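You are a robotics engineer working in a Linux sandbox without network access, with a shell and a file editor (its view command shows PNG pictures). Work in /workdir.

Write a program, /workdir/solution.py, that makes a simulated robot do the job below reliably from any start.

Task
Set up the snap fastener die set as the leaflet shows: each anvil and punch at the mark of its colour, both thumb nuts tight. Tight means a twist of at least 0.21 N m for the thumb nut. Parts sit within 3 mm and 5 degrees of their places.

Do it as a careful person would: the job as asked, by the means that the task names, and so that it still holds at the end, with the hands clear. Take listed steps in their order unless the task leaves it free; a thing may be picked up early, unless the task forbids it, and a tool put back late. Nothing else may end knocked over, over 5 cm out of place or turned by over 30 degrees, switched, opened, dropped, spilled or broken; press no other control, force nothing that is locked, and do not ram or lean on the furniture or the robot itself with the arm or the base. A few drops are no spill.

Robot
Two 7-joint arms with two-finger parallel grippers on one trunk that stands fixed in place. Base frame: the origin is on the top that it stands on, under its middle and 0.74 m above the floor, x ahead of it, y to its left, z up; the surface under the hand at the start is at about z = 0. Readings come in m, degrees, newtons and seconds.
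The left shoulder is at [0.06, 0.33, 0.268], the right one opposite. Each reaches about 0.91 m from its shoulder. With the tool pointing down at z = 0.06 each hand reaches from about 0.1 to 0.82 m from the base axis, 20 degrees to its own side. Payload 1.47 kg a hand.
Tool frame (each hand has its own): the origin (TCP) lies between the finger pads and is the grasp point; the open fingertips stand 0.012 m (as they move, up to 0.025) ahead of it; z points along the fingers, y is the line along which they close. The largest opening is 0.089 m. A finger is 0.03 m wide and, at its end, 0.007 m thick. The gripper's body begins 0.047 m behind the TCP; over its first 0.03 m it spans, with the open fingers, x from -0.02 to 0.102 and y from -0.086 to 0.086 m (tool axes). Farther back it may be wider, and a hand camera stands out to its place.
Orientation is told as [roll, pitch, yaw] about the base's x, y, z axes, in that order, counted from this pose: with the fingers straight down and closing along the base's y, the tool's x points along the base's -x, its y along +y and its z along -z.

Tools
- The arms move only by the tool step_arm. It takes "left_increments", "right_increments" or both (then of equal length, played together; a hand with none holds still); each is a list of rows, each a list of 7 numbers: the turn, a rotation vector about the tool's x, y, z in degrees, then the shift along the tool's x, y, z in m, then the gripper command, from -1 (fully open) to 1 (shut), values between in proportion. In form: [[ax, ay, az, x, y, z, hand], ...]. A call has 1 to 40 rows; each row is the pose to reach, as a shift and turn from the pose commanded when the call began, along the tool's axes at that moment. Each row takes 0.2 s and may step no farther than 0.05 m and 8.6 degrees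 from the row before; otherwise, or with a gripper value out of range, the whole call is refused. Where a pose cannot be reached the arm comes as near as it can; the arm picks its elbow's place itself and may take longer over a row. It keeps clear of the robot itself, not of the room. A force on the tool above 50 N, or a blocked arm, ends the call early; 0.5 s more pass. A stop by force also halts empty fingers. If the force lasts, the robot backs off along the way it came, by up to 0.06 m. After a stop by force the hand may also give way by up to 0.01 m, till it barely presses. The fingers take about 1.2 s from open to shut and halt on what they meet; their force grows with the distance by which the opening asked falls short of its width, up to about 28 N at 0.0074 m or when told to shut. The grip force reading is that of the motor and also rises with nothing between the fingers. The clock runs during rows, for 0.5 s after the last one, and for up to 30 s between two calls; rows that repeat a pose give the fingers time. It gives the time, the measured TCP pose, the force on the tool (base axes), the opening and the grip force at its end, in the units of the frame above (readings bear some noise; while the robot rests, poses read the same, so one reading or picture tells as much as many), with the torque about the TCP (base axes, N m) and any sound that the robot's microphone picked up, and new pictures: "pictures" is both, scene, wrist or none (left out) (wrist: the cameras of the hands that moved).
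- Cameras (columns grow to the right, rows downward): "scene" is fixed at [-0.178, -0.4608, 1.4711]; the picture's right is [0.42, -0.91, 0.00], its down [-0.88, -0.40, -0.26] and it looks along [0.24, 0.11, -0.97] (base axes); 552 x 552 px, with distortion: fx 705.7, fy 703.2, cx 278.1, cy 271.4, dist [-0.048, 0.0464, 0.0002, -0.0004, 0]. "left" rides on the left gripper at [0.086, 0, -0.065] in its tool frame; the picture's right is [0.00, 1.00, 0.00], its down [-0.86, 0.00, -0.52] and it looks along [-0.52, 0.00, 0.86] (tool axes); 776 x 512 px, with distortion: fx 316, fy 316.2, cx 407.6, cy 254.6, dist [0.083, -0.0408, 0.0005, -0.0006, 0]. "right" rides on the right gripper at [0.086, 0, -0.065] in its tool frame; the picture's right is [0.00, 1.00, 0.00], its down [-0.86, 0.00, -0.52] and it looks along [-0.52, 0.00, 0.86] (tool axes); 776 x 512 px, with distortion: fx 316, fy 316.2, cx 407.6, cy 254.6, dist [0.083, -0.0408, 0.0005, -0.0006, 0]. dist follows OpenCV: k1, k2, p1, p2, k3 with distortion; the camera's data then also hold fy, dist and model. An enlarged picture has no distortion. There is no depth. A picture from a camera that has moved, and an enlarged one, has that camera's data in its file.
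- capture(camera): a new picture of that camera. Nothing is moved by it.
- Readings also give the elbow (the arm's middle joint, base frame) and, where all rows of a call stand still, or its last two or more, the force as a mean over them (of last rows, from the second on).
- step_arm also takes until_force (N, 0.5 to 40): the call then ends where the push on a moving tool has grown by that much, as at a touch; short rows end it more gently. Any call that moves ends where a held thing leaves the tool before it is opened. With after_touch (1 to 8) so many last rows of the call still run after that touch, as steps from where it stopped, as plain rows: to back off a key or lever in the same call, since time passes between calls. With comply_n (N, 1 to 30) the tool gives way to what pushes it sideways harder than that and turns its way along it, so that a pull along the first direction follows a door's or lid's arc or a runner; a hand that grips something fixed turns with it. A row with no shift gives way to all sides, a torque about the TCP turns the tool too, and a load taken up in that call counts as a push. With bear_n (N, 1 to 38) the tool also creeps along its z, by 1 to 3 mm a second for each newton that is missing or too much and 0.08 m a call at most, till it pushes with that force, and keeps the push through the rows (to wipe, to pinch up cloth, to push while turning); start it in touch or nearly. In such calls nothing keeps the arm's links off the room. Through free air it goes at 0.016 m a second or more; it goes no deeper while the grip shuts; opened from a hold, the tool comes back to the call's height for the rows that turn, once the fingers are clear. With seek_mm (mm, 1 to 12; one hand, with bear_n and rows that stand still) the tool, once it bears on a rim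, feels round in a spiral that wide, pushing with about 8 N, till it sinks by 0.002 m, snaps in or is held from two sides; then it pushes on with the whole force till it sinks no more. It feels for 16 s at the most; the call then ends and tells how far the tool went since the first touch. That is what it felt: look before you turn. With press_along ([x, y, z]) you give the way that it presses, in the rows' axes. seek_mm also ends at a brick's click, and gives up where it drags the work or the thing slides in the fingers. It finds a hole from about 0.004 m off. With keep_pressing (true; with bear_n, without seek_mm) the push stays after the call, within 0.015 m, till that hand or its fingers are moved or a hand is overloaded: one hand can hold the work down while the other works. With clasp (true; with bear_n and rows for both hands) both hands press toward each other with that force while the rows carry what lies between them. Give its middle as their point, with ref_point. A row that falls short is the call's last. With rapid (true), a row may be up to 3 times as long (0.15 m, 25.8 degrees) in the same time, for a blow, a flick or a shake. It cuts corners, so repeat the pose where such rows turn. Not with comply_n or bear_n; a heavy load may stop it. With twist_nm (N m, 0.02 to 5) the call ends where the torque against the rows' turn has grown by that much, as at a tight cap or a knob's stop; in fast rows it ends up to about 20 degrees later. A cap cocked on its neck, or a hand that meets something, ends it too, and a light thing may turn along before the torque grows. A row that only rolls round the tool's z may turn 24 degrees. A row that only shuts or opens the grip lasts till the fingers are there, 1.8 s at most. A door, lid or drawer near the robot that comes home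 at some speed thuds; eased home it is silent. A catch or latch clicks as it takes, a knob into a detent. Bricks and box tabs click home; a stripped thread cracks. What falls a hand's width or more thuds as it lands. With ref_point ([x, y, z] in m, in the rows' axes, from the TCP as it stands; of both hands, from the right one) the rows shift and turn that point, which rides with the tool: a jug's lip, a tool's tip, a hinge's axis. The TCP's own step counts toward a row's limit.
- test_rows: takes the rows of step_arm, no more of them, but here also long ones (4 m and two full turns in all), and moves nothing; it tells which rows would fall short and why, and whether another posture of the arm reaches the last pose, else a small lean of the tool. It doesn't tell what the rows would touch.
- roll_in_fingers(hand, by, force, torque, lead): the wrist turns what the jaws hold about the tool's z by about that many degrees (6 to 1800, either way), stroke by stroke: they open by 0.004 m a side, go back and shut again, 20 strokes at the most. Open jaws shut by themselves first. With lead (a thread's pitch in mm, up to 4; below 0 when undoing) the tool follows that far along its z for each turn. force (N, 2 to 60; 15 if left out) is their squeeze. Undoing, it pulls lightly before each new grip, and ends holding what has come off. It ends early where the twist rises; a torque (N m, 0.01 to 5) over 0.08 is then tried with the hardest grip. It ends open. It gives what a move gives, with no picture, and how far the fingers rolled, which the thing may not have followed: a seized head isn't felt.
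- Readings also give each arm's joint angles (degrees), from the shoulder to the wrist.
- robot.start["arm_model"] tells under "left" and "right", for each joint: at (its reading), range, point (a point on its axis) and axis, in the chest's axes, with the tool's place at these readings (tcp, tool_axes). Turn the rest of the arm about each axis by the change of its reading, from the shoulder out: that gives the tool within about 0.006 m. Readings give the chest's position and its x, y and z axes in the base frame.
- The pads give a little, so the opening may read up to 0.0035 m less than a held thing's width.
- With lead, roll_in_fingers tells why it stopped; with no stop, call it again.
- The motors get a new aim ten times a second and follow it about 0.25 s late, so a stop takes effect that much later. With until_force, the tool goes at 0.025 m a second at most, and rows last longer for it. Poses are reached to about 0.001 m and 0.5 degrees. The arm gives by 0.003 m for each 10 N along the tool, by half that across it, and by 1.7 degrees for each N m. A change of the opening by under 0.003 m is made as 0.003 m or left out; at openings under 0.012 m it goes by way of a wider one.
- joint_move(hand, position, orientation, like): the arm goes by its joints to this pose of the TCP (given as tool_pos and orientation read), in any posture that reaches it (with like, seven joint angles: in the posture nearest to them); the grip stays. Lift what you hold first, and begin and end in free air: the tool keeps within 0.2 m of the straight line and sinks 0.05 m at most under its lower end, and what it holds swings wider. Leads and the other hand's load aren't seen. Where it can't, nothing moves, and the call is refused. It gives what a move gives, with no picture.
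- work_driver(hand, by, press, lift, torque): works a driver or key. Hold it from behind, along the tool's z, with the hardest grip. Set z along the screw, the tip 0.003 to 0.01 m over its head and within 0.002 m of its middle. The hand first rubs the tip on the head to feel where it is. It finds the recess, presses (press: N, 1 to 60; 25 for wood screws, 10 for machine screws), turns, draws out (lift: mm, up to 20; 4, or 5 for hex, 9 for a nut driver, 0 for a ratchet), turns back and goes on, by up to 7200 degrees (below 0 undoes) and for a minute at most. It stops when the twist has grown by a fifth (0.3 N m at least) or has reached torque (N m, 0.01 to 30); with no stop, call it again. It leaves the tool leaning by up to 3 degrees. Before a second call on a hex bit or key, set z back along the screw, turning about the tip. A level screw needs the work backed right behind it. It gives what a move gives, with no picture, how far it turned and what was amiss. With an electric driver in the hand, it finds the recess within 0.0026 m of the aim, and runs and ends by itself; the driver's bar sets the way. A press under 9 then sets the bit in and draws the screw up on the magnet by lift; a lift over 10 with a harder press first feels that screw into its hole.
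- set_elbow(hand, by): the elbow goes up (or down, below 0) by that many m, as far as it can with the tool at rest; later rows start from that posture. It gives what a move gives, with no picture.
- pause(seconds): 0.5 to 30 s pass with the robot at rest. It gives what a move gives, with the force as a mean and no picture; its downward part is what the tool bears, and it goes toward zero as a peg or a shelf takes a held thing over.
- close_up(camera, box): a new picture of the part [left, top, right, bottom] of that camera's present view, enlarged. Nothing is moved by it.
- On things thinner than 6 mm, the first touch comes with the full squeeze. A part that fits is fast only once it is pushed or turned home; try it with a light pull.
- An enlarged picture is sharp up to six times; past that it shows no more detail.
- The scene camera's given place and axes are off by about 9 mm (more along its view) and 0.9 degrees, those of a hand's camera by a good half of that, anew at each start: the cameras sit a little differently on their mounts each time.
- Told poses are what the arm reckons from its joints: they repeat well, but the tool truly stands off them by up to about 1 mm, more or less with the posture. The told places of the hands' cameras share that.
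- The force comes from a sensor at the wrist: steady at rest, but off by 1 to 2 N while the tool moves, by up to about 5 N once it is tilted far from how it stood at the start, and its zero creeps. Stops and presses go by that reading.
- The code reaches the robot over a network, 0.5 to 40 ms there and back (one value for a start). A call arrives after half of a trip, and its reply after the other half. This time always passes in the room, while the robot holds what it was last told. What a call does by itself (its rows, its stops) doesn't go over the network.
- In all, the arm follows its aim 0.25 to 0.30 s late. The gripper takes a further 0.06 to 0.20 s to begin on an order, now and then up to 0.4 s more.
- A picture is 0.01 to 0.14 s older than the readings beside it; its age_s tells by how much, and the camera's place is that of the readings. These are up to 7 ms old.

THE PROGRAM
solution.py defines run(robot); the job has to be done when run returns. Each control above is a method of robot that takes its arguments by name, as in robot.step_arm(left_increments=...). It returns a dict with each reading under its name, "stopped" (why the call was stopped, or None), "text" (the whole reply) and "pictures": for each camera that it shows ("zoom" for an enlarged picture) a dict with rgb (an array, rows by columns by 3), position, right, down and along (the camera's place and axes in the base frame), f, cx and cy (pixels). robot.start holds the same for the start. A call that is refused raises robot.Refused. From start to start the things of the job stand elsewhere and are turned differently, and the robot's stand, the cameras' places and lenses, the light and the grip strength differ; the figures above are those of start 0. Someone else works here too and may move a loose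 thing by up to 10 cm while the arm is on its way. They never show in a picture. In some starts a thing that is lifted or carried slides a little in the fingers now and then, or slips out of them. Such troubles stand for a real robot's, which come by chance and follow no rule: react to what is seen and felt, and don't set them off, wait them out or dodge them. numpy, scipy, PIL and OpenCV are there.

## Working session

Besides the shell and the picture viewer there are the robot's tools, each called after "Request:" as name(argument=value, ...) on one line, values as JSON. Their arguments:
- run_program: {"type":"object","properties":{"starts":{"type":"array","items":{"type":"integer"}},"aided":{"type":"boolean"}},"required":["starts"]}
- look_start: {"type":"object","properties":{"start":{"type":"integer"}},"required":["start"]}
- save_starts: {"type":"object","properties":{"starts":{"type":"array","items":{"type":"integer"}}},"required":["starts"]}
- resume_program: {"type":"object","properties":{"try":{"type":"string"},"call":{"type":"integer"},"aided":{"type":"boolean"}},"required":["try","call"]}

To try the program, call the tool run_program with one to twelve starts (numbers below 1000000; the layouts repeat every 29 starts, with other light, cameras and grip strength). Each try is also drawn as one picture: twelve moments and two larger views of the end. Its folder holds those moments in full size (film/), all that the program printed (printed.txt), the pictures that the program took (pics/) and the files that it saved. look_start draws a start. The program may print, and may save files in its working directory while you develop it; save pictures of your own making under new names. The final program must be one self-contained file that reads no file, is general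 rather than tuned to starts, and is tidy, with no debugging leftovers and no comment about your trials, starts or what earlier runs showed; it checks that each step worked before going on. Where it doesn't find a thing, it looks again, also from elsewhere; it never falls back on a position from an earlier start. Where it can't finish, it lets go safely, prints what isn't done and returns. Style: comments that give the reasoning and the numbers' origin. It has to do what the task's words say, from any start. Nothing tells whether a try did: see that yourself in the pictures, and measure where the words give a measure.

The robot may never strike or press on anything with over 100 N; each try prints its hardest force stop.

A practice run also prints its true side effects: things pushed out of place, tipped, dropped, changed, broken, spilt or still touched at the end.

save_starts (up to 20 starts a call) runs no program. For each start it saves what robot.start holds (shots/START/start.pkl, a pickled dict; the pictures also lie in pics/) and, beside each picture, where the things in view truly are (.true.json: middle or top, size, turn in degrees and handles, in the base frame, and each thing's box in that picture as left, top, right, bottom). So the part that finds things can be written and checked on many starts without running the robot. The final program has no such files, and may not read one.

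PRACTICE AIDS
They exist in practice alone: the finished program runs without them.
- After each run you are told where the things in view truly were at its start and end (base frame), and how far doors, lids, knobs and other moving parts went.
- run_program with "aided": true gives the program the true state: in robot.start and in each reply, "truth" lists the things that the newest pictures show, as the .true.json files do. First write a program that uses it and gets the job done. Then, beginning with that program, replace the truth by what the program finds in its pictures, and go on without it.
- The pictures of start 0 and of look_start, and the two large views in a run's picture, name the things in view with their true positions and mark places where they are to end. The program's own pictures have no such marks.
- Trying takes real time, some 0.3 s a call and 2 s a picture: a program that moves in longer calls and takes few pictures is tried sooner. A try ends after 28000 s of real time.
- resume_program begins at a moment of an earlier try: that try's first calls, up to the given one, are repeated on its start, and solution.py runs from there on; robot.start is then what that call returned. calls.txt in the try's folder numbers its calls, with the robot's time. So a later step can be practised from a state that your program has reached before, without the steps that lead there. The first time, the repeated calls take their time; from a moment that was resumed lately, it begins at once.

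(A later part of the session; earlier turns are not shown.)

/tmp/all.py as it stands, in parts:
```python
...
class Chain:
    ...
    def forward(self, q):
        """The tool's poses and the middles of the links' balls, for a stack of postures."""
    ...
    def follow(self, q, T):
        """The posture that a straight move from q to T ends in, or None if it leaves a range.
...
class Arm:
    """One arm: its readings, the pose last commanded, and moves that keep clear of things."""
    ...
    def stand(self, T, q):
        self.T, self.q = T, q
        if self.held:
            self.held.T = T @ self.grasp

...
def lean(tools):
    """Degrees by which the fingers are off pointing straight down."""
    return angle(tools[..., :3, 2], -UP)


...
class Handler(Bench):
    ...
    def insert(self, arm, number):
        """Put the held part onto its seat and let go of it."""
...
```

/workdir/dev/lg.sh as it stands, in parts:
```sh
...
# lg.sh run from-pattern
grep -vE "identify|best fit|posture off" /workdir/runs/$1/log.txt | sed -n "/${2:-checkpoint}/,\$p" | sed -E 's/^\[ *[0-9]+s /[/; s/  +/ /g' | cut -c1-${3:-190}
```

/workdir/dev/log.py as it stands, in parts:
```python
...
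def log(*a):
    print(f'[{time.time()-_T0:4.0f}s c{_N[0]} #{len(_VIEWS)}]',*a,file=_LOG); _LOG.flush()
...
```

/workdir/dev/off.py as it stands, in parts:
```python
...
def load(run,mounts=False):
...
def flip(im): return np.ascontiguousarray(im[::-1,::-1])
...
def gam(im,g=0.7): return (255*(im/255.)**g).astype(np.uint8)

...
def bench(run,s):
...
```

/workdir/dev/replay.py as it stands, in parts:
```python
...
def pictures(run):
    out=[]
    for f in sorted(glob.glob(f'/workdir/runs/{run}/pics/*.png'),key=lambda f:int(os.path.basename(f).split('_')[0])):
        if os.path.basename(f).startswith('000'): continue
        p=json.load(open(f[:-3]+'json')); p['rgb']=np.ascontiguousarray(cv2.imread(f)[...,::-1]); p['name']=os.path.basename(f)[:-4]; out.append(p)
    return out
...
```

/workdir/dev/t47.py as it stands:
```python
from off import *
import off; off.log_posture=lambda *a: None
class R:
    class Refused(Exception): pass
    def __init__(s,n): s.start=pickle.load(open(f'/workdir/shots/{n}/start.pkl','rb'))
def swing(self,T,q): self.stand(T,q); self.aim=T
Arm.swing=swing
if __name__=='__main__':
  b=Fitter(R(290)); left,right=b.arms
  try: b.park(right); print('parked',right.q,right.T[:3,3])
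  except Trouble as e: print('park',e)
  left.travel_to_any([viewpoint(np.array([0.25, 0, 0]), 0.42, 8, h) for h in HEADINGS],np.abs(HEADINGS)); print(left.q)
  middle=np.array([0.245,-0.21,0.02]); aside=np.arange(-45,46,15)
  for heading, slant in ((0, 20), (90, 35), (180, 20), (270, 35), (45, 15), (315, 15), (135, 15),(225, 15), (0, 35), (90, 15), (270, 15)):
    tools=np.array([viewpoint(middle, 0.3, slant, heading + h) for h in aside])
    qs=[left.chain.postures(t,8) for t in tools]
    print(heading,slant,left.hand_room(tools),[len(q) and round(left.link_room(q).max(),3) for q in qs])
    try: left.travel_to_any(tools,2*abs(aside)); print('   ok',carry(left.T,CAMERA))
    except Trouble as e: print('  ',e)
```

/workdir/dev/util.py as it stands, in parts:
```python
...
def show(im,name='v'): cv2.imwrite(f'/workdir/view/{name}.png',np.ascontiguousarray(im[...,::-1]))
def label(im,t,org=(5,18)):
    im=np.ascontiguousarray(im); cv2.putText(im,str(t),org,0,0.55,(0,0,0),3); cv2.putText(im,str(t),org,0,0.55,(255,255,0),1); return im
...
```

View /workdir/view/v.png

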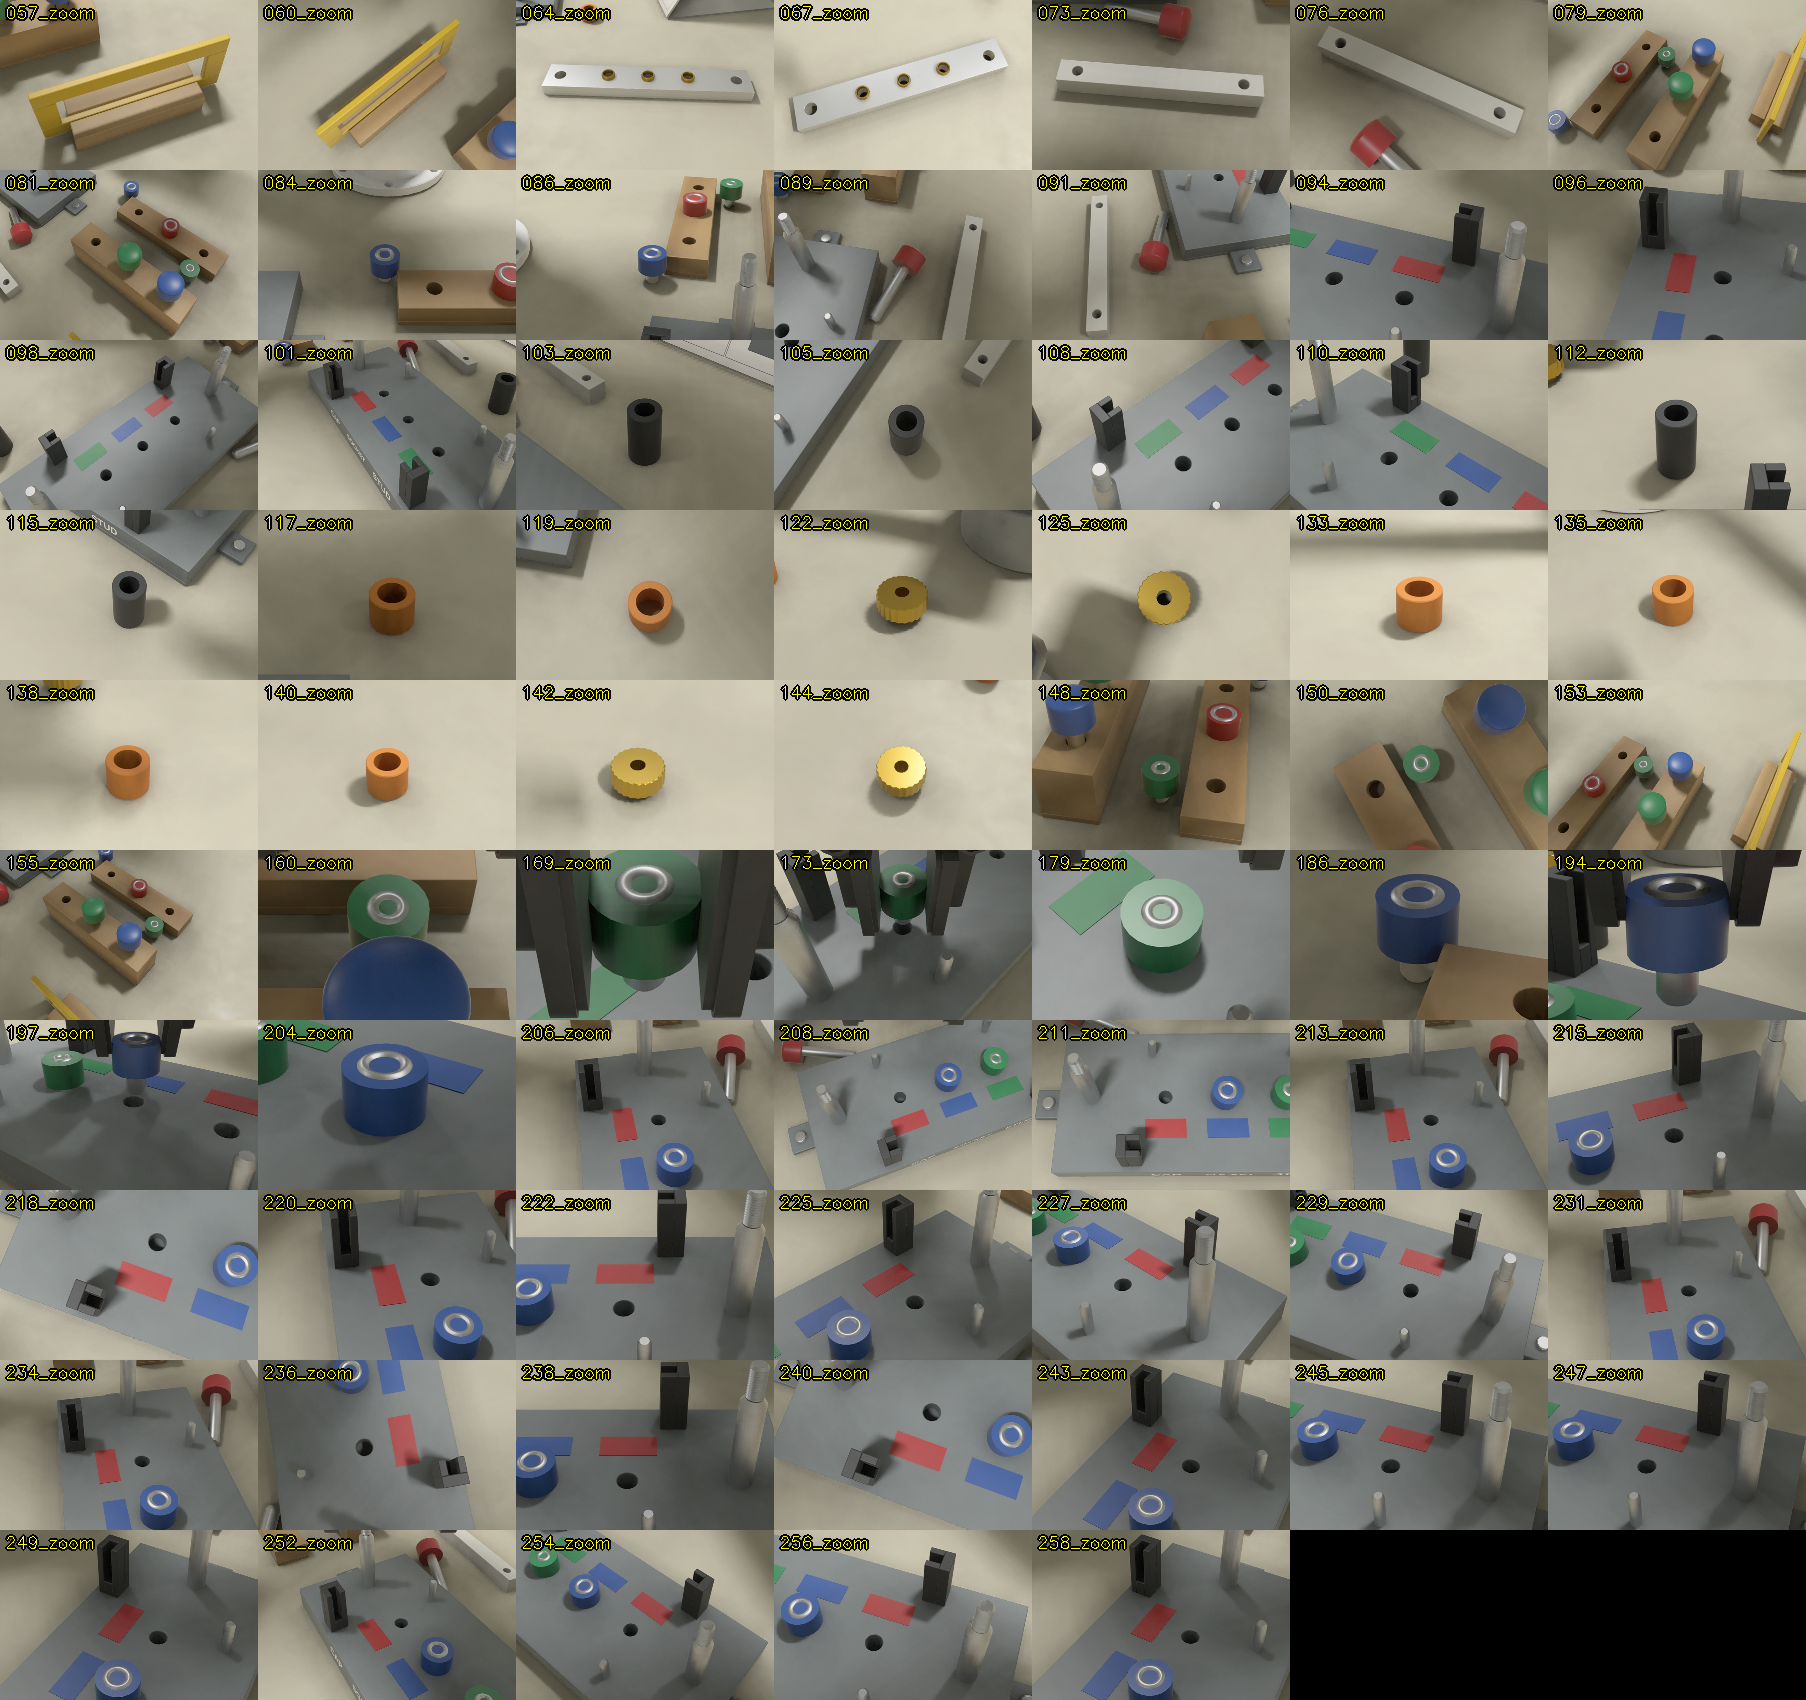

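```bash
cd /workdir/dev && cat > sheet.py <<'E'
from replay import *
run,a,z=sys.argv[1],int(sys.argv[2]),int(sys.argv[3]); n=int(sys.argv[4]) if len(sys.argv)>4 else 5
P=[p for p in pictures(run) if a<=int(p['name'].split('_')[0])<=z]
w=1700//n
ims=[label(cv2.resize(flip(gam(p['rgb'])),(w,w*512//776),interpolation=cv2.INTER_AREA),p['name']) for p in P]
ims+= [ims[0]*0]*(-len(ims)%n)
show(np.vstack([np.hstack(ims[i:i+n]) for i in range(0,len(ims),n)])); print(len(P))
E
ls ../runs/034_start298/pics | grep png | tail -70 | tr '\n' ' '; python3 sheet.py 560 690 6
```

```text
579_zoom.png 585_zoom.png 588_zoom.png 595_zoom.png 598_zoom.png 604_zoom.png 607_zoom.png 624_zoom.png 626_zoom.png 630_zoom.png 632_zoom.png 634_right.png 636_right.png 639_right.png 642_right.png 646_left.png 648_left.png 653_right.png 655_right.png 657_right.png 659_right.png 661_right.png 665_left.png 667_left.png 673_right.png 676_right.png 678_right.png 680_right.png 682_zoom.png 684_zoom.png 686_zoom.png 688_zoom.png 690_zoom.png 692_zoom.png 694_zoom.png 697_zoom.png 699_zoom.png 701_zoom.png 703_zoom.png 705_zoom.png 707_zoom.png 709_zoom.png 711_zoom.png 713_zoom.png 715_zoom.png 717_zoom.png 720_zoom.png 722_zoom.png 724_zoom.png 726_zoom.png 728_zoom.png 730_zoom.png 732_zoom.png 734_zoom.png 736_zoom.png 738_zoom.png 741_zoom.png 743_zoom.png 745_zoom.png 747_zoom.png 749_zoom.png 751_zoom.png 753_zoom.png 755_zoom.png 757_zoom.png 759_zoom.png 762_zoom.png 764_zoom.png 766_zoom.png 768_zoom.png Traceback (most recent call last):
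  File "/workdir/dev/sheet.py", line 6, in <module>
    ims+= [ims[0]*0]*(-len(ims)%n)
           ~~~^^^
IndexError: list index out of range
```

View /workdir/view/v.png

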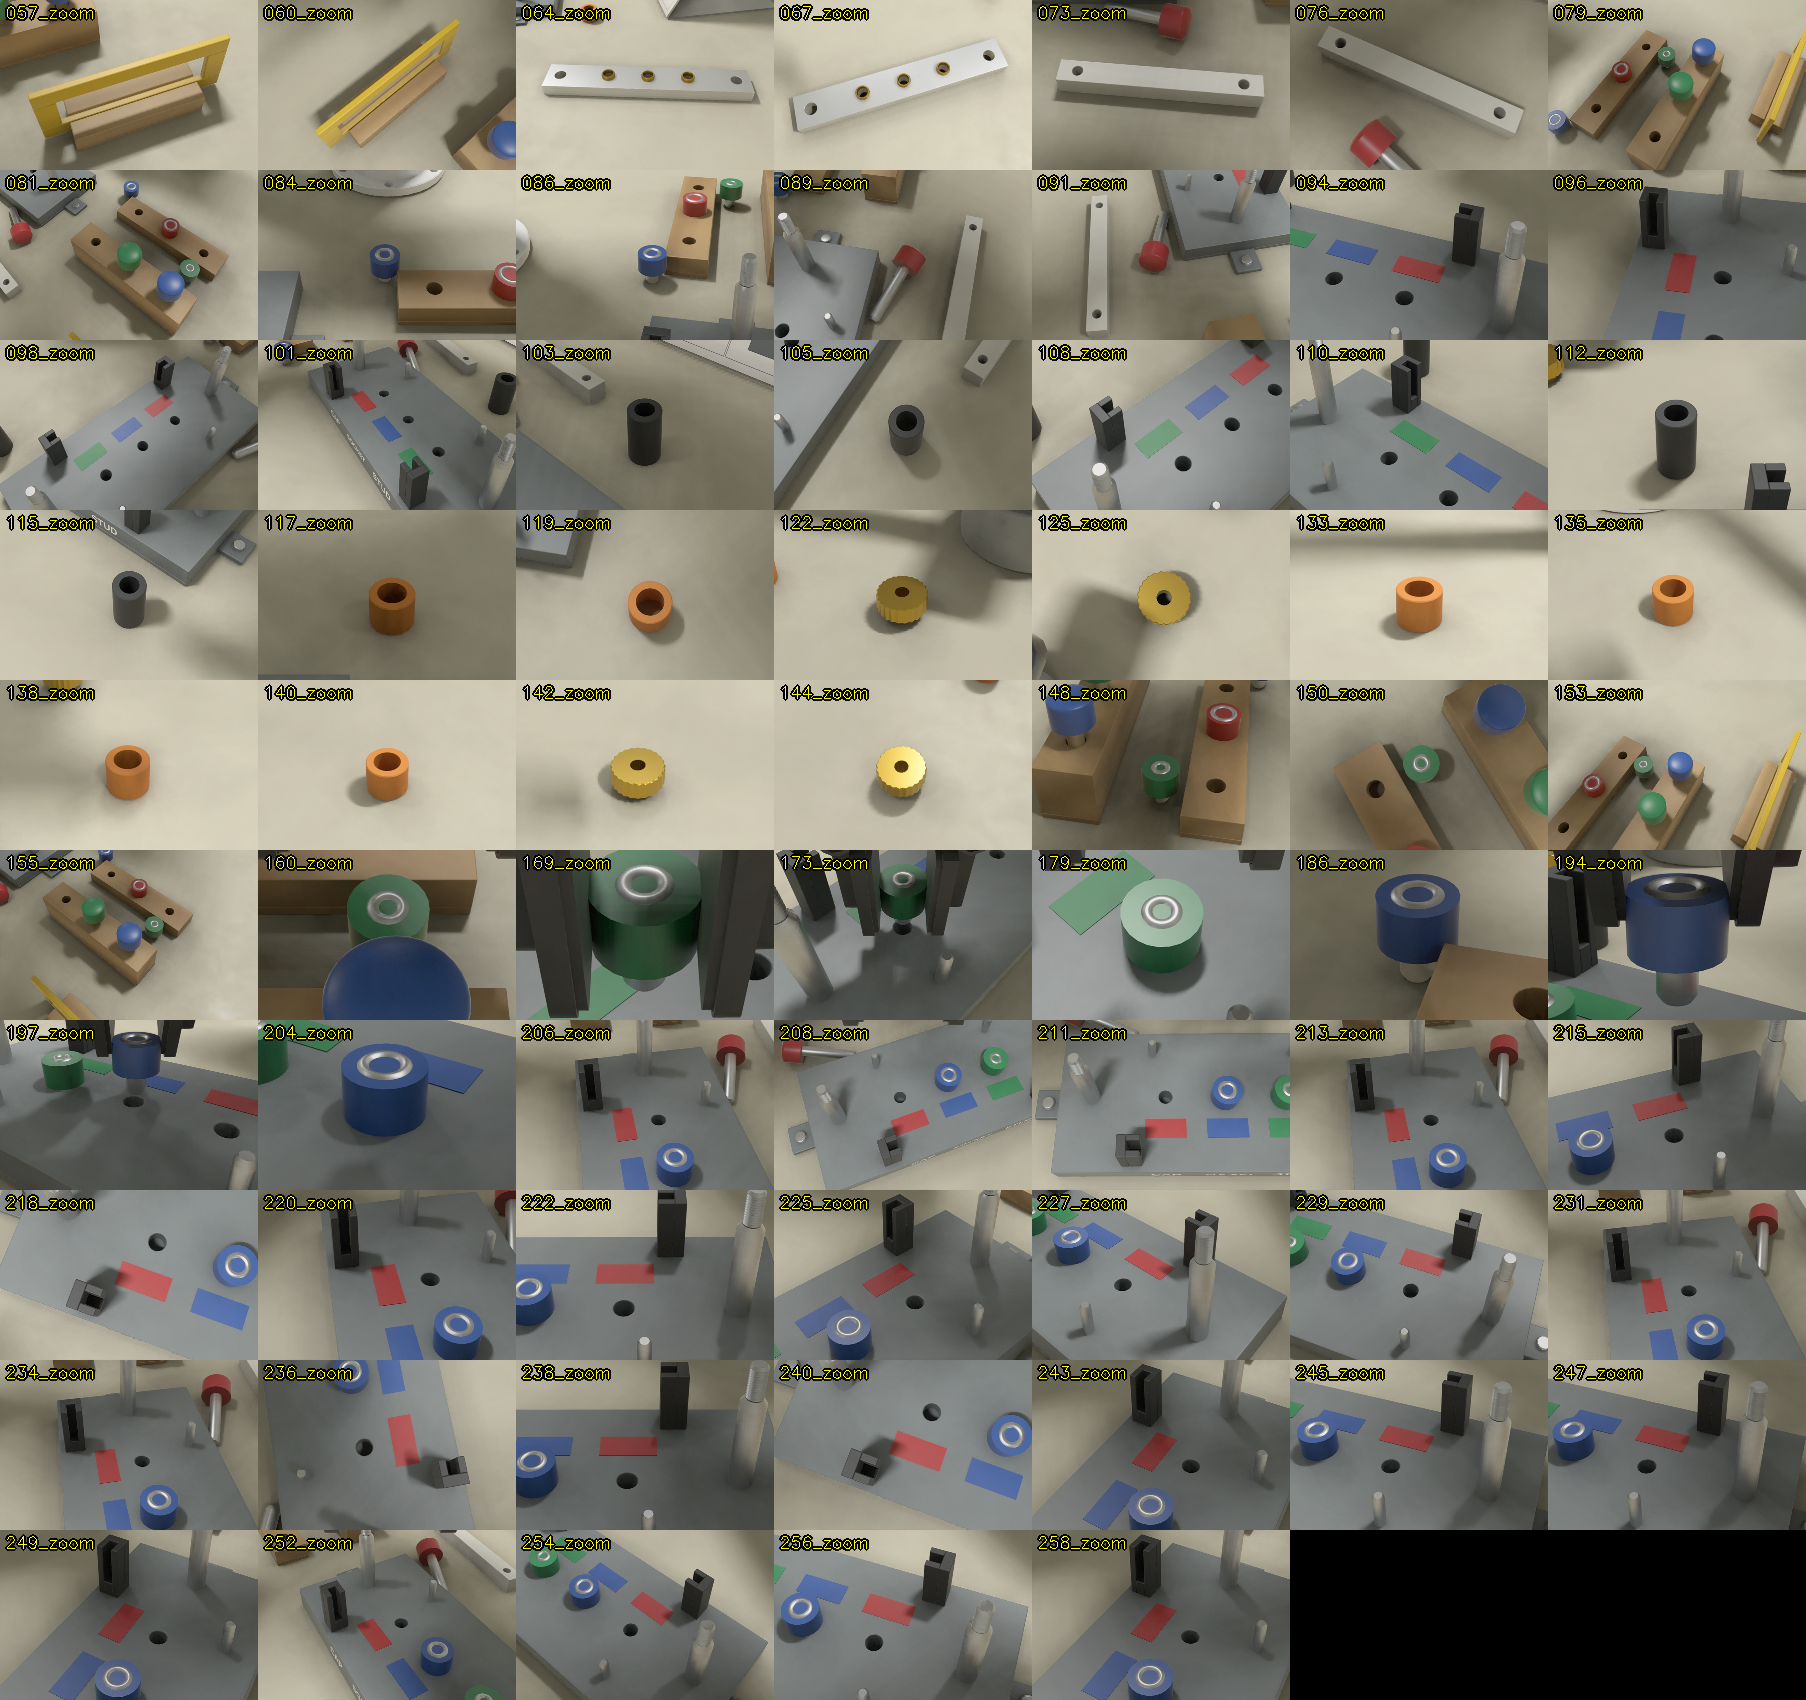

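```bash
cd /workdir/dev && python3 sheet.py 034_start298 555 627 4 && sed -n '535,585p' ../runs/034_start298/calls.txt | awk '{printf "%s:%s:%s ", $1,$2,substr($4,1,5)}'
```

```text
12
535:1338.1:step_ 536:1343.3:joint 537:1343.3:close 538:1348.1:step_ 539:1349.2:step_ 540:1349.3:close 541:1354.1:step_ 542:1355.5:step_ 543:1362.8:step_ 544:1364.5:step_ 545:1365.8:joint 546:1365.8:close 547:1372.2:step_ 548:1373.3:step_ 549:1373.3:close 550:1377.5:step_ 551:1379.5:step_ 552:1383.1:step_ 553:1384.8:step_ 554:1386.5:joint 555:1386.5:close 556:1392.2:step_ 557:1393.3:step_ 558:1393.3:close 559:1398.0:step_ 560:1399.9:step_ 561:1408.6:step_ 562:1410.3:step_ 563:1412.2:joint 564:1414.5:joint 565:1416.7:joint 566:1418.3:joint 567:1419.2:step_ 568:1421.1:step_ 569:1423.7:step_ 570:1424.6:step_ 571:1425.5:step_ 572:1428.0:joint 573:1429.4:joint 574:1429.4:close 575:1434.1:joint 576:1434.1:close 577:1436.5:joint 578:1438.1:joint 579:1441.1:joint 580:1441.2:close 581:1444.4:joint 582:1444.4:close 583:1450.8:joint 584:1450.8:captu 585:1452.1:joint 
```

View /workdir/view/v.png

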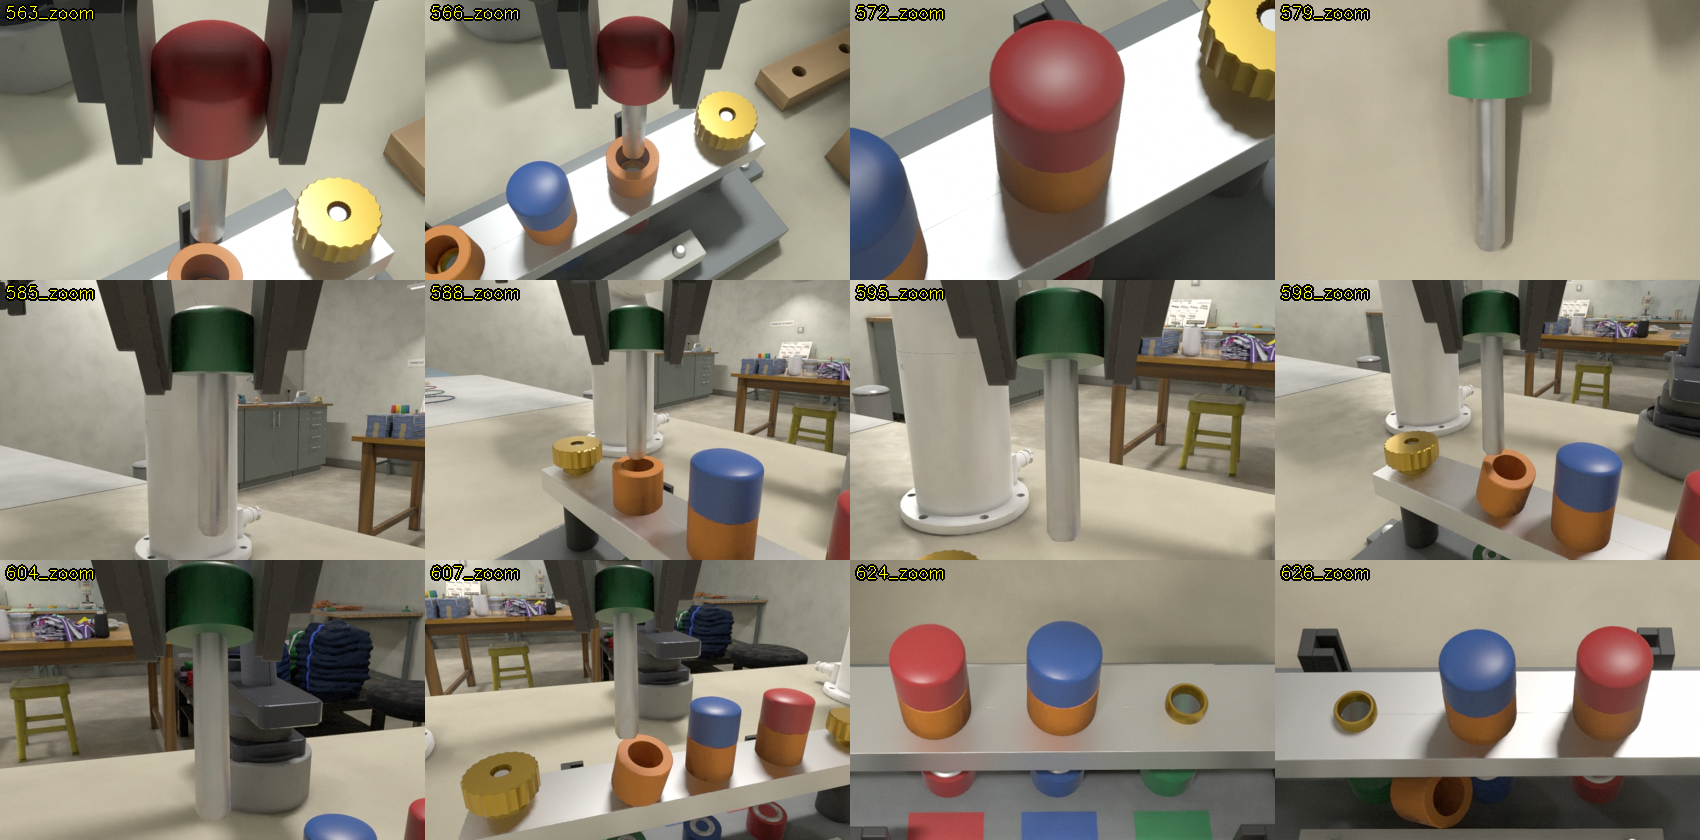

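```bash
cd /workdir/runs && ls | tr '\n' ' '; echo; for r in 036_start301 036_start298 036_start302; do grep -A9 "insert .* punch" $r/log.txt | grep -E "insert|held|down|seek" | sed -E 's/^\[ *[0-9]+s /[/; s/  +/ /g' | cut -c1-150; done
```

```text
002_start0 003_start9 004_start9 005_start9 006_start0 006_start8 007_start19 007_start9 008_start0 008_start1 009_start2 010_start2 010_start3 010_start4 010_start5 011_start9 012_start9 013_start9 014_start9 015_start0 015_start9 016_start0 016_start1 016_start9 017_start1 018_start0 018_start2 018_start3 018_start4 019_start19 019_start2 020_start0 020_start2 020_start4 020_start5 021_start5 022_start10 022_start4 022_start5 022_start6 022_start7 022_start8 023_start11 023_start12 023_start13 023_start14 023_start15 023_start16 024_start1 024_start17 024_start18 024_start19 024_start3 024_start9 025_start9 026_start12 026_start17 027_start14 027_start18 028_start14 029_start20 029_start21 029_start22 029_start23 030_start21 030_start23 031_start24 031_start25 031_start26 031_start27 031_start28 031_start52 032_start290 032_start291 032_start292 032_start293 032_start294 032_start295 032_start296 032_start299 034_start297 034_start298 034_start300 034_start301 034_start302 034_start319 036_start298 036_start301 036_start302 036_start319 
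[c543 #129] insert green punch left cost 4 drop 0.0 lean 0
[c544 #130] held green punch score 0.84 0.84 change [-0.53 -0.72 -0. 0.4 -0.17 -0.35]
[c547 #131] held green punch score 0.86 0.86 change [-0.07 -0.08 -0. 0.05 -0.18 0.24]
[c549 #131] down: height 0.9 drop 0.0 off [ 0.12 -0.11] force [-0.9 0. 0.9] [ 0.05 -0.11 0.03]
[c562 #133] insert blue punch left cost 4 drop 0.0 lean 0
[c563 #134] held blue punch score 0.8 0.8 change [-0.17 -1.22 -0. -0. -0.27 0.74]
[c566 #135] held blue punch score 0.85 0.85 change [ 0.08 -0.01 -0. -0.1 0.1 0.04]
[c568 #135] down: height 1.1 drop 0.0 off [0.06 0.13] force [-1.2 0.5 1.1] [ 0.01 -0.17 0.02]
[c583 #137] insert red punch left cost 150 drop 0.0 lean 60
[c584 #138] held red punch score 0.98 0.98 change [ 0.13 -0.82 0. 0.13 -0.17 0.42]
[c587 #139] held red punch score 1.0 1.0 change [ 0.05 -0.21 0. -0.02 0.14 0.05]
[c589 #139] down: height -0.1 drop 0.0 off [ 0.07 -0.17] force [-1.5 -0.1 2.9] [ 0.12 -0.07 0.12]
[c605 #141] insert yellow finger guard left cost 0 drop 0.0 lean 0
[c439 #107] insert blue punch right cost 53 drop 0.0 lean 20
[c440 #108] held blue punch score 0.73 0.73 change [ 0.33 -0.96 -0. 0.04 0.62 -0.38]
[c443 #109] held blue punch score 0.85 0.85 change [ 0.11 0.28 0. 0.19 -0.35 0.33]
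[c445 #109] down: height 0.9 drop 0.0 off [0.57 0.68] force [ 0.1 -0.1 0.7] [ 0.05 0.01 -0.01]
[c477 #114] insert red punch left cost 4 drop 0.0 lean 0
[c478 #115] held red punch score 0.85 0.85 change [-0.09 -0.44 -0. -0.31 -0.38 -0.04]
[c481 #116] held red punch score 0.87 0.87 change [-0.08 0.37 -0. -0.2 0.06 0.03]
[c483 #116] down: height 1.3 drop 0.0 off [0.45 0.23] force [ 0.9 0. -0.6] [ 0.05 0.15 -0.02]
[c501 #118] insert green punch left cost 195 drop 15.0 lean 60
[c502 #119] held green punch score 0.54 0.54 change [ 0.35 0.23 -0. 0.39 -0.06 -0.3 ]
[c505 #120] held green punch score 0.56 0.56 change [ 0.08 0.04 0.01 0.26 -0.18 -0.16]
[c507 #120] down: height 14.8 drop 15.0 off [ 0.16 -0.15] force [ 1. 0.8 -1. ] [-0.04 0.02 -0.01]
[c478 #112] insert green punch left cost 154 drop 0.0 lean 60
[c479 #113] held green punch score 0.91 0.91 change [ 0.17 -0.32 0. -0.38 0.11 0.22]
[c482 #114] held green punch score 0.81 0.81 change [ 0.12 -0.08 -0. 0.2 -0.02 -0.06]
[c484 #114] down: height 8.0 drop 0.0 off [-0.67 0.6 ] force [-0.9 1.5 0.6] [0.09 0.15 0.01]
[c485 #114] seek: height -0.6 off [-0.07 1.6 ] force [-0.4 0.3 0.3] [0.02 0.11 0.04]
[c547 #122] insert blue punch left cost 154 drop 0.0 lean 60
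[c548 #123] held blue punch score 0.97 0.97 change [-0.01 -0.26 0. 0.06 0.16 -0.14]
[c551 #124] held blue punch score 0.91 0.91 change [ 0.01 0.16 -0. -0.01 -0.05 0.12]
[c553 #124] down: height 9.1 drop 0.0 off [0.16 0.51] force [-0.5 0.6 0.4] [0.01 0.16 0. ]
[c554 #124] seek: height -0.7 off [0.56 1.91] force [-0.9 0.3 0.6] [-0.05 0.11 0.05]
[c575 #126] insert red punch right cost 195 drop 15.0 lean 60
[c576 #127] held red punch score 0.76 0.76 change [ 0.44 -0.27 0. 0.13 -0.13 -0.06]
[c579 #128] held red punch score 0.72 0.72 change [ 0.06 -0.02 0.01 0.03 -0.18 0.07]
[c581 #128] down: height 14.9 drop 15.0 off [0.08 0.24] force [-0.6 -0.4 0.3] [-0.03 -0.21 -0.15]
[c601 #130] insert yellow finger guard left cost 0 drop 0.0 lean 0
```

```bash
cd /workdir/runs && python3 - <<'E'
import glob,re,collections
rows=[]
for f in sorted(glob.glob('0[2-3]*/log.txt')):
    cur=None
    for l in open(f):
        m=re.search(r'c(\d+) .*\] insert \w+ (.*) (left|right) cost (\S+) drop (\S+) lean (\d+)',l)
        if m: cur=dict(run=f[:-8],c=int(m[1]),kind=m[2],drop=float(m[5]),lean=int(m[6]),downs=[],seek=None,true=None); rows.append(cur); continue
        if not cur: continue
        if 'pick ' in l: cur=None; continue
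        if m:=re.search(r'held.*TRUE-EST (.*) change',l): cur['true']=m[1]
        if m:=re.search(r'down: height (\S+)',l): cur['downs'].append(float(m[1]))
        if m:=re.search(r'seek: height (\S+) off \[(.*?)\]',l): cur['seek']=(float(m[1]),m[2])
st=collections.defaultdict(lambda:[0,0])
for r in rows:
    if r['downs']:
        k=(r['kind'],min(r['lean']//25,2)*25); st[k][0]+=1; st[k][1]+=bool(r['seek'])
for k in sorted(st): print(k,st[k])
for r in rows:
    if r['seek'] and r['kind'] in('punch','urethane spring'): print(r['run'],r['c'],r['kind'][:5],'lean',r['lean'],'drop',r['drop'],r['downs'],r['seek'],r['true'] or '')
E
sed -n '/c45[0-9] /,/c48[0-9] /p' 036_start301/log.txt | sed -E 's/^\[ *[0-9]+s /[/; s/  +/ /g' | cut -c1-200 | head -30; sed -n '460,469p' 036_start301/replies.txt | cut -c1-330
```

```text
('anvil', 0) [65, 2]
('anvil', 25) [26, 0]
('cloth fence', 0) [27, 0]
('finger guard', 0) [31, 11]
('guide plate', 0) [28, 1]
('pillar spacer', 0) [52, 0]
('pillar spacer', 25) [4, 0]
('punch', 0) [42, 0]
('punch', 25) [6, 0]
('punch', 50) [33, 24]
('thumb nut', 0) [42, 6]
('thumb nut', 25) [11, 4]
('thumb nut', 50) [1, 0]
('urethane spring', 0) [62, 22]
('urethane spring', 25) [19, 7]
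('urethane spring', 50) [1, 0]
020_start0 397 ureth lean 10 drop 0.0 [4.0] (-1.1, '-1.01 -1.04') [1.3 1.1 0.1] tilt 1 vs 0
020_start0 421 ureth lean 10 drop 0.0 [4.1] (-0.7, '-2.18 -0.75') [1.8 0.7 0.6] tilt 1 vs 0
020_start0 443 ureth lean 0 drop 0.0 [3.8] (-0.9, '-1.54 -0.38') [0.7 0.6 0.3] tilt 1 vs 0
020_start2 415 ureth lean 0 drop 0.0 [4.5] (-1.1, ' 0.51 -0.93') [0.5 0.9 0.9] tilt 1 vs 1
020_start2 478 punch lean 60 drop 0.0 [4.1] (-0.6, '1.4  0.75') [-0.6 -0.9  0.5] tilt 0 vs 0
022_start10 440 ureth lean 0 drop 0.0 [3.7] (-1.4, '-1.54  1.81') [ 0.6 -0.1  1.2] tilt 1 vs 0
022_start10 465 ureth lean 0 drop 0.0 [4.2] (-0.8, '-1.14  0.55') [-0.2 -0.   0.6] tilt 1 vs 0
022_start10 570 punch lean 60 drop 0.0 [35.5] (-0.3, '0.1  0.97') [ 1.  -0.5 -0.9] tilt 4 vs 1
022_start4 415 ureth lean 0 drop 0.0 [3.9] (-1.4, '0.62 1.76') [ 0.2 -0.4  0.3] tilt 0 vs 1
022_start4 522 punch lean 60 drop 0.0 [7.7] (-0.4, '0.72 0.36') [-0.4 -0.1  0.6] tilt 0 vs 0
022_start5 409 ureth lean 0 drop 0.0 [4.0] (-1.4, '0.   0.53') [ 0.8 -1.1  1.1] tilt 1 vs 0
022_start6 411 ureth lean 20 drop 0.0 [4.6] (-0.5, ' 0.46 -2.35') [-0.3  1.3  0. ] tilt 1 vs 0
022_start6 435 ureth lean 40 drop 0.0 [4.6] (-0.4, ' 0.37 -1.18') [-0.9  0.2  0.6] tilt 0 vs 0
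022_start8 368 ureth lean 0 drop 0.0 [3.7] (-1.6, '-1.47  2.26') [ 1.2 -1.4  0.7] tilt 1 vs 0
022_start8 392 ureth lean 30 drop 0.0 [4.7] (-0.4, '-1.5  1.2') [ 0.8 -0.6 -0.2] tilt 0 vs 0
022_start8 414 ureth lean 20 drop 0.0 [4.3] (-2.5, '-2.22  0.48') [ 1.  -1.   0.7] tilt 1 vs 0
023_start11 433 ureth lean 0 drop 0.0 [3.9] (0.3, '-1.16  1.36') [1.8 0.6 1.1] tilt 1 vs 0
023_start11 459 ureth lean 20 drop 0.0 [4.5] (-0.7, '-0.58  1.68') [ 1.6 -1.   0.6] tilt 1 vs 0
023_start12 382 ureth lean 40 drop 0.0 [5.1] (-0.1, '-1.78 -0.49') [ 0.6 -0.3 -0.2] tilt 0 vs 1
023_start12 432 punch lean 60 drop 0.0 [1.6] (-0.9, ' 2.3  -1.32') [-1.1 -0.1  0.2] tilt 0 vs 0
023_start12 503 punch lean 60 drop 0.0 [5.6] (-0.7, '0.83 1.37') [-0.2 -0.5  0.3] tilt 0 vs 0
023_start12 529 punch lean 60 drop 0.0 [2.8] (0.2, ' 0.51 -0.19') [ 0.1 -0.1 -0.6] tilt 0 vs 0
023_start13 476 punch lean 60 drop 0.0 [6.3] (-0.6, ' 1.63 -0.7 ') [ 0.3  0.2 -0.5] tilt 1 vs 0
023_start14 370 ureth lean 40 drop 0.0 [4.8] (-0.2, '-0.4   2.46') [ 0.4  0.  -0. ] tilt 0 vs 0
023_start14 436 punch lean 60 drop 0.0 [8.4] (-0.7, '0.37 1.46') [-0.5  0.5 -0.8] tilt 0 vs 0
023_start14 463 punch lean 60 drop 0.0 [7.3] (-0.7, '1.79 0.57') [-1.1  0.   0.6] tilt 0 vs 0
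023_start15 423 ureth lean 40 drop 0.0 [5.0] (-0.1, '-0.73 -1.12') [-0.3  0.8  0.6] tilt 0 vs 0
023_start15 447 ureth lean 0 drop 0.0 [3.3] (-3.3, '-1.69 -0.55') [0.8 1.1 0.9] tilt 1 vs 0
023_start15 473 ureth lean 40 drop 0.0 [4.8] (-0.4, '-0.38 -1.25') [-1.4  0.8 -0.1] tilt 0 vs 0
023_start16 471 ureth lean 10 drop 0.0 [4.3] (-1.3, '1.45 0.53') [-1.9 -0.1  0.2] tilt 1 vs 0
023_start16 524 punch lean 60 drop 0.0 [2.4] (-0.7, '1.3  1.22') [-1.6 -0.1  0.3] tilt 0 vs 0
023_start16 570 punch lean 60 drop 0.0 [5.6] (-0.1, '1.53 1.16') [-0.4  0.8  0.4] tilt 0 vs 0
024_start17 393 ureth lean 0 drop 0.0 [3.5] (-1.4, '-2.   -0.62') [1.8 0.5 0.5] tilt 1 vs 0
024_start17 419 punch lean 60 drop 0.0 [5.6] (-1.7, '0.76 1.52') [-0.3 -0.8  0.2] tilt 0 vs 0
024_start17 470 punch lean 60 drop 0.0 [5.0] (-0.3, '-0.74  1.26') [-0.6 -0.5 -0.3] tilt 1 vs 0
024_start18 507 punch lean 60 drop 0.0 [3.6] (-1.6, '1.17 1.9 ') [-1.2  0.   0.5] tilt 2 vs 1
024_start3 509 punch lean 60 drop 0.0 [6.5] (1.3, '-1.02 -1.93') [ 0.3 -0.4 -0.5] tilt 0 vs 0
024_start9 486 ureth lean 0 drop 0.0 [3.5] (-1.2, '-0.87  0.21') [ 0.8 -0.5  1.4] tilt 1 vs 0
024_start9 562 punch lean 60 drop 0.0 [3.4] (-1.1, '0.65 0.97') [-0.1 -0.8  0.6] tilt 0 vs 0
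026_start12 671 punch lean 60 drop 0.0 [8.6] (-0.3, '0.45 0.06') [-1.1 -0.1  0.2] tilt 0 vs 0
026_start12 699 punch lean 60 drop 0.0 [5.7] (-1.1, '1.26 0.02') [0.  0.3 0.3] tilt 0 vs 0
026_start17 655 punch lean 60 drop 0.0 [2.2] (-0.5, '0.74 0.81') [ 0.3 -0.3  0. ] tilt 1 vs 0
027_start14 591 ureth lean 0 drop 0.0 [4.6] (-0.5, '-0.22 -1.17') [-1.8  0.8  0.5] tilt 1 vs 0
027_start14 678 punch lean 60 drop 0.0 [5.8] (-0.7, '-0.    1.73') [-0.  -0.4 -0.2] tilt 0 vs 0
030_start21 434 ureth lean 0 drop 0.0 [3.9] (-1.4, '0.12 0.71') [ 0.1 -0.   0.3] tilt 1 vs 0
030_start21 510 punch lean 60 drop 0.0 [7.0] (-0.5, ' 2.24 -1.  ') [0.2 0.5 0.3] tilt 0 vs 0
030_start21 559 punch lean 60 drop 0.0 [9.0] (1.2, ' 2.75 -0.15') [-0.6  0.9  0.8] tilt 0 vs 0
036_start298 399 ureth lean 20 drop 0.0 [4.7] (-0.9, '-1.97  1.55') 
036_start301 444 ureth lean 0 drop 0.0 [3.6] (-1.6, '-1.95  1.6 ') 
036_start301 523 ureth lean 0 drop 0.0 [3.8] (-1.5, '-2.14 -0.17') 
036_start302 428 ureth lean 40 drop 0.0 [4.3] (-0.7, '-3.49  3.05') 
036_start302 478 punch lean 60 drop 0.0 [8.0] (-0.6, '-0.07  1.6 ') 
036_start302 547 punch lean 60 drop 0.0 [9.1] (-0.7, '0.56 1.91') 
[c450 #114] down: height 3.6 drop 0.0 off [ 0.45 -0.3 ] force [-0.7 0.2 0.1] [-0.04 -0.1 0.02]
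[c451 #114] seek: height -1.6 off [-1.95 1.6 ] force [-0.3 -0.1 1.4] [ 0.03 -0.06 0.03]
[c455 #115] seated orange urethane spring 0.87 [ 0.71 0.36 0. -1.34 1.46 -0.07] True
[c455 #115] == checkpoint 455 urethane spring 1
[c460 #115] pick orange urethane spring left direct cost 74 slant 10 width 25 gap 0.007 lean 10 [(299, 'left'), (332, 'right')]
[c462 #116] hover orange urethane spring score 0.95 moved [ 0.32 0.77 -0.34] turned [-0.41 -0.03 -0. ]
[c467 #116] TROUBLE orange urethane spring the left arm was stopped: stopped (left hand): the force on the tool passed its limit at 50 N (the readings are from after the stop); the commanded pose is n
[c467 #116] == checkpoint 467 trouble
[c486 #120] identify orange [('urethane spring', 0.67, 1), ('urethane spring', 0.67, 1), ('urethane spring', 0.67, 1), ('urethane spring', 0.66, 1), ('urethane spring', 0.66, 1), ('urethane spring', 0
460 left joint_move  [[0.1152, -0.1479, 0.0893], [-0.7, -0.3, 0.4], [0.05, -0.1, 0.05], 0.0396] None []
461 left step_arm {'left_increments': (2, [0.0, 0.0, 0.0, 0.0, 0.0, 0.0, 0.1216])} [[0.1152, -0.1479, 0.0892], [-0.7, 0.1, 0.6], [-0.01, -0.11, 0.04], 0.0396] None []
462 left close_up  [None, None, None, None] None []
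463 left step_arm {'left_increments': (1, [0.0, 0.0, 0.0, 0.0008, 0.0003, 0.0152, 0.1216])} [[0.1154, -0.1499, 0.0745], [-0.8, 0.3, 0.8], [-0.05, -0.12, 0.05], 0.0396] None []
464 left step_arm {'left_increments': (2, [0.0, 0.0, 0.0, 0.0, 0.0, 0.045, 0.1216]), 'until_force': 6} [[0.1151, -0.158, 0.0298], [-0.6, 0.1, 0.4], [-0.01, -0.09, 0.04], 0.0396] None []
465 left step_arm {'left_increments': (2, [0.0, 0.0, 0.0, 0.0, 0.0, 0.0, 1.0])} [[0.1152, -0.158, 0.0298], [-0.6, 0.1, 0.3], [-0.03, -0.08, 0.05], 0.0245] None []
466 left step_arm {'left_increments': (5, [0.0, 0.0, 0.0, -0.0122, 0.0, -0.0689, 1.0])} [[0.1161, -0.157, 0.0994], [-0.8, -0.1, 0.1], [0.01, -0.14, 0.04], 0.0245] None []
467 left joint_move  [[0.2049, -0.034, 0.0289], [-0.7, 1.0, 2.6], [-0.05, -0.05, 0.0], 0.0245] stopped (left hand): the force on the tool passed its limit at 50 N (the readings are from after the stop); the commanded pose is now the measured one ['stops so far: 1, the hardest at 50 N']
468 left step_arm {'left_increments': (1, [0.0, -0.0, -0.0, -0.0054, 0.0031, -0.0293, 1.0]), 'until_force': 20} [[0.2042, -0.0341, 0.0581], [-0.9, 0.2, 0.3], [-0.04, -0.12, 0.02], 0.0245] None ['stops so far: 1, the hardest at 50 N']
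469 left step_arm {'left_increments': (1, [0.0, -0.0, -0.0, -0.0054, 0.0031, -0.0293, 1.0]), 'until_force': 20} [[0.2048, -0.035, 0.0888], [-0.9, 0.3, 0.3], [-0.07, -0.12, 0.0], 0.0245] None ['stops so far: 1, the hardest at 50 N']
```

```bash
cd /workdir/dev && cat > t53.py <<'E'
from t47 import *
run='036_start301'
meta=[]
with open(f'/workdir/runs/{run}/views.pkl','rb') as fh:
    while fh.peek(1): meta+=pickle.load(fh)
b=bench(run,467); left=b.arms[0]; qs=left.q.copy(); print('stop q',qs, left.T[:3,3], lean(left.T))
m=meta[115]; print('hover q',m['q'],m['tool'][:3,3])
T=m['tool'].copy(); T[:3,3]=[0.1161,-0.157,0.0994]
q0=left.chain.follow(m['q'],T); print('start q',q0); left.stand(T,q0)
def swing(self,T,q):
    tools=self.chain.forward(np.linspace(self.q,q,9))[0]
    print('swing to',q,T[:3,3]*1e3,'z',tools[:,2,3]*1e3); self.stand(T,q); self.aim=T
Arm.swing=swing
try: b.insert(left,1)
except AttributeError as e: print(e)
E
python3 t53.py; grep -h "posture off" ../runs/0[23]*/log.txt | cut -c1-220 | tail -20
```

```text
stop q [ 22.1  15.9  48.8 141.1 -41.5  37.4 -78. ] [ 0.2  -0.03  0.03] 11.953994964028116
hover q [  11.2   30.3   72.2  131.3  -47.7   37.6 -153.3] [ 0.12 -0.15  0.09]
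start q [  11.6    30.7    72.92  129.24  -46.45   39.46 -154.26]
swing to [ 24.13  18.55  42.64 141.67 -40.95  41.24 -67.34] [221.64   9.49   3.9 ] z [99.4  79.3  61.73 46.61 33.87 23.37 14.99  8.56  3.9 ]
swing to [ 18.6   -0.56  35.2  145.25 -17.29  49.77 -46.17] [287.9   90.68  72.31] z [ 3.9  11.93 20.22 28.73 37.37 46.1  54.86 63.61 72.31]
swing to [ 13.07 -19.66  27.77 148.82   6.37  58.29 -25.  ] [296.36 137.4  139.1 ] z [ 72.31  80.94  89.49  97.93 106.28 114.55 122.76 130.93 139.1 ]
insert orange urethane spring left cost 35 drop 0.0 lean 10
'Arm' object has no attribute 'whole'
[  88s c56 #21]    posture off right [  31.7    6.    15.3  114.8   -7.2   55.7 -129.1] [  40.68    5.85    6.1   114.71   -6.06   55.49 -130.  ]
[ 120s c76 #30]    posture off right [  6.7  -0.5 -17.3 127.2   3.3  74.3   7.7] [ 15.2   -0.7  -25.84 127.24   3.18  74.14   8.  ]
[ 480s c293 #82]    posture off right [-36.8  -1.7   9.9 144.2   0.3  37.8   2.9] [-51.18  -2.03  24.28 144.47   1.37  37.38   2.  ]
[ 487s c300 #83]    posture off right [-13.2  -0.5  28.5 137.3  -1.1  44.3   0.9] [-32.36  -0.94  47.75 137.51  -0.46  44.05   0.6 ]
[ 489s c301 #83]    posture off right [  9.5   0.1  47.9 131.1  -0.1  48.8  -2.3] [-28.61   1.52  86.29 130.92  -2.02  48.99  -1.  ]
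[1158s c541 #125]    posture off left [ -0.3  -2.8  28.3 124.9   8.6  57.7  83.1] [ -8.85  -2.86  36.74 124.72   9.09  58.13  83.  ]
[ 238s c144 #53]    posture off right [ 42.5  -0.2  -6.6 141.2  66.6  68.  -28.4] [ 56.39  -0.23 -20.32 141.19  66.63  67.82 -28.32]
[ 377s c224 #65]    posture off left [ 27.1 -47.9  28.2 173.2  84.6  23.6 -78. ] [ 16.8  -52.54  36.64 172.85  88.44  32.47 -79.  ]
[ 405s c250 #70]    posture off left [ -4.8   2.7  28.2 140.1  -1.9  37.6 -66.2] [  5.36   2.42  18.2  140.22  -1.25  37.49 -67.  ]
[ 541s c340 #92]    posture off right [ 30.9   2.5   1.7 111.9  -1.6  59.8  13.5] [ 13.68   2.54  19.24 112.09  -2.51  59.69  14.  ]
[ 737s c440 #114]    posture off right [ 38.2   2.1  -6.9 112.3  -1.2  59.7  11.9] [ 59.08   2.45 -28.14 112.39   0.01  59.56  11.  ]
[ 161s c62 #24]    posture off right [  2.6  -3.5 -33.7 127.8   1.   60.2  28.5] [ 11.81  -3.83 -42.77 127.86   0.38  60.2   29.  ]
[1381s c465 #112]    posture off left [ 16.1   3.5   1.4 113.8  37.5  87.4  82.6] [  4.33   3.53  13.49 113.98  37.07  87.04  83.  ]
[ 256s c94 #40]    posture off left [ 33.6   0.3  11.  125.9  -0.9  47.5   5.2] [ 45.17   0.65  -0.57 125.48  -0.64  47.89   5.  ]
[ 969s c356 #97]    posture off left [  7.    3.7  16.  103.9   7.1  91.7  22.3] [ -4.8    4.17  28.41 103.85   6.36  91.77  23.  ]
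[ 136s c56 #19]    posture off right [ 25.2   3.    0.8 110.5   0.3  72.5   6. ] [ 38.09   2.87 -12.62 110.75   1.26  72.43   5.  ]
[ 531s c173 #57]    posture off right [ 28.7   3.1 -11.2  99.6 -12.3  68.2   5. ] [ 38.82   3.23 -21.66  99.78 -11.4   67.65   4.3 ]
[1298s c395 #99]    posture off left [-22.   -0.9  20.7 113.5  -9.1  69.1  40.3] [-13.14  -0.74  11.79 113.42  -9.32  69.11  40.33]
[1436s c452 #108]    posture off right [ 58.6   3.7   1.8 119.5   0.1  56.8 105.2] [ 71.53   3.82 -11.35 119.38   0.9   56.88 104.83]
[1633s c536 #121]    posture off left [  5.2  -1.2  19.8 136.6  16.6  41.1  70.6] [ 15.24  -1.03   9.94 136.4   16.05  41.23  70.9 ]
```

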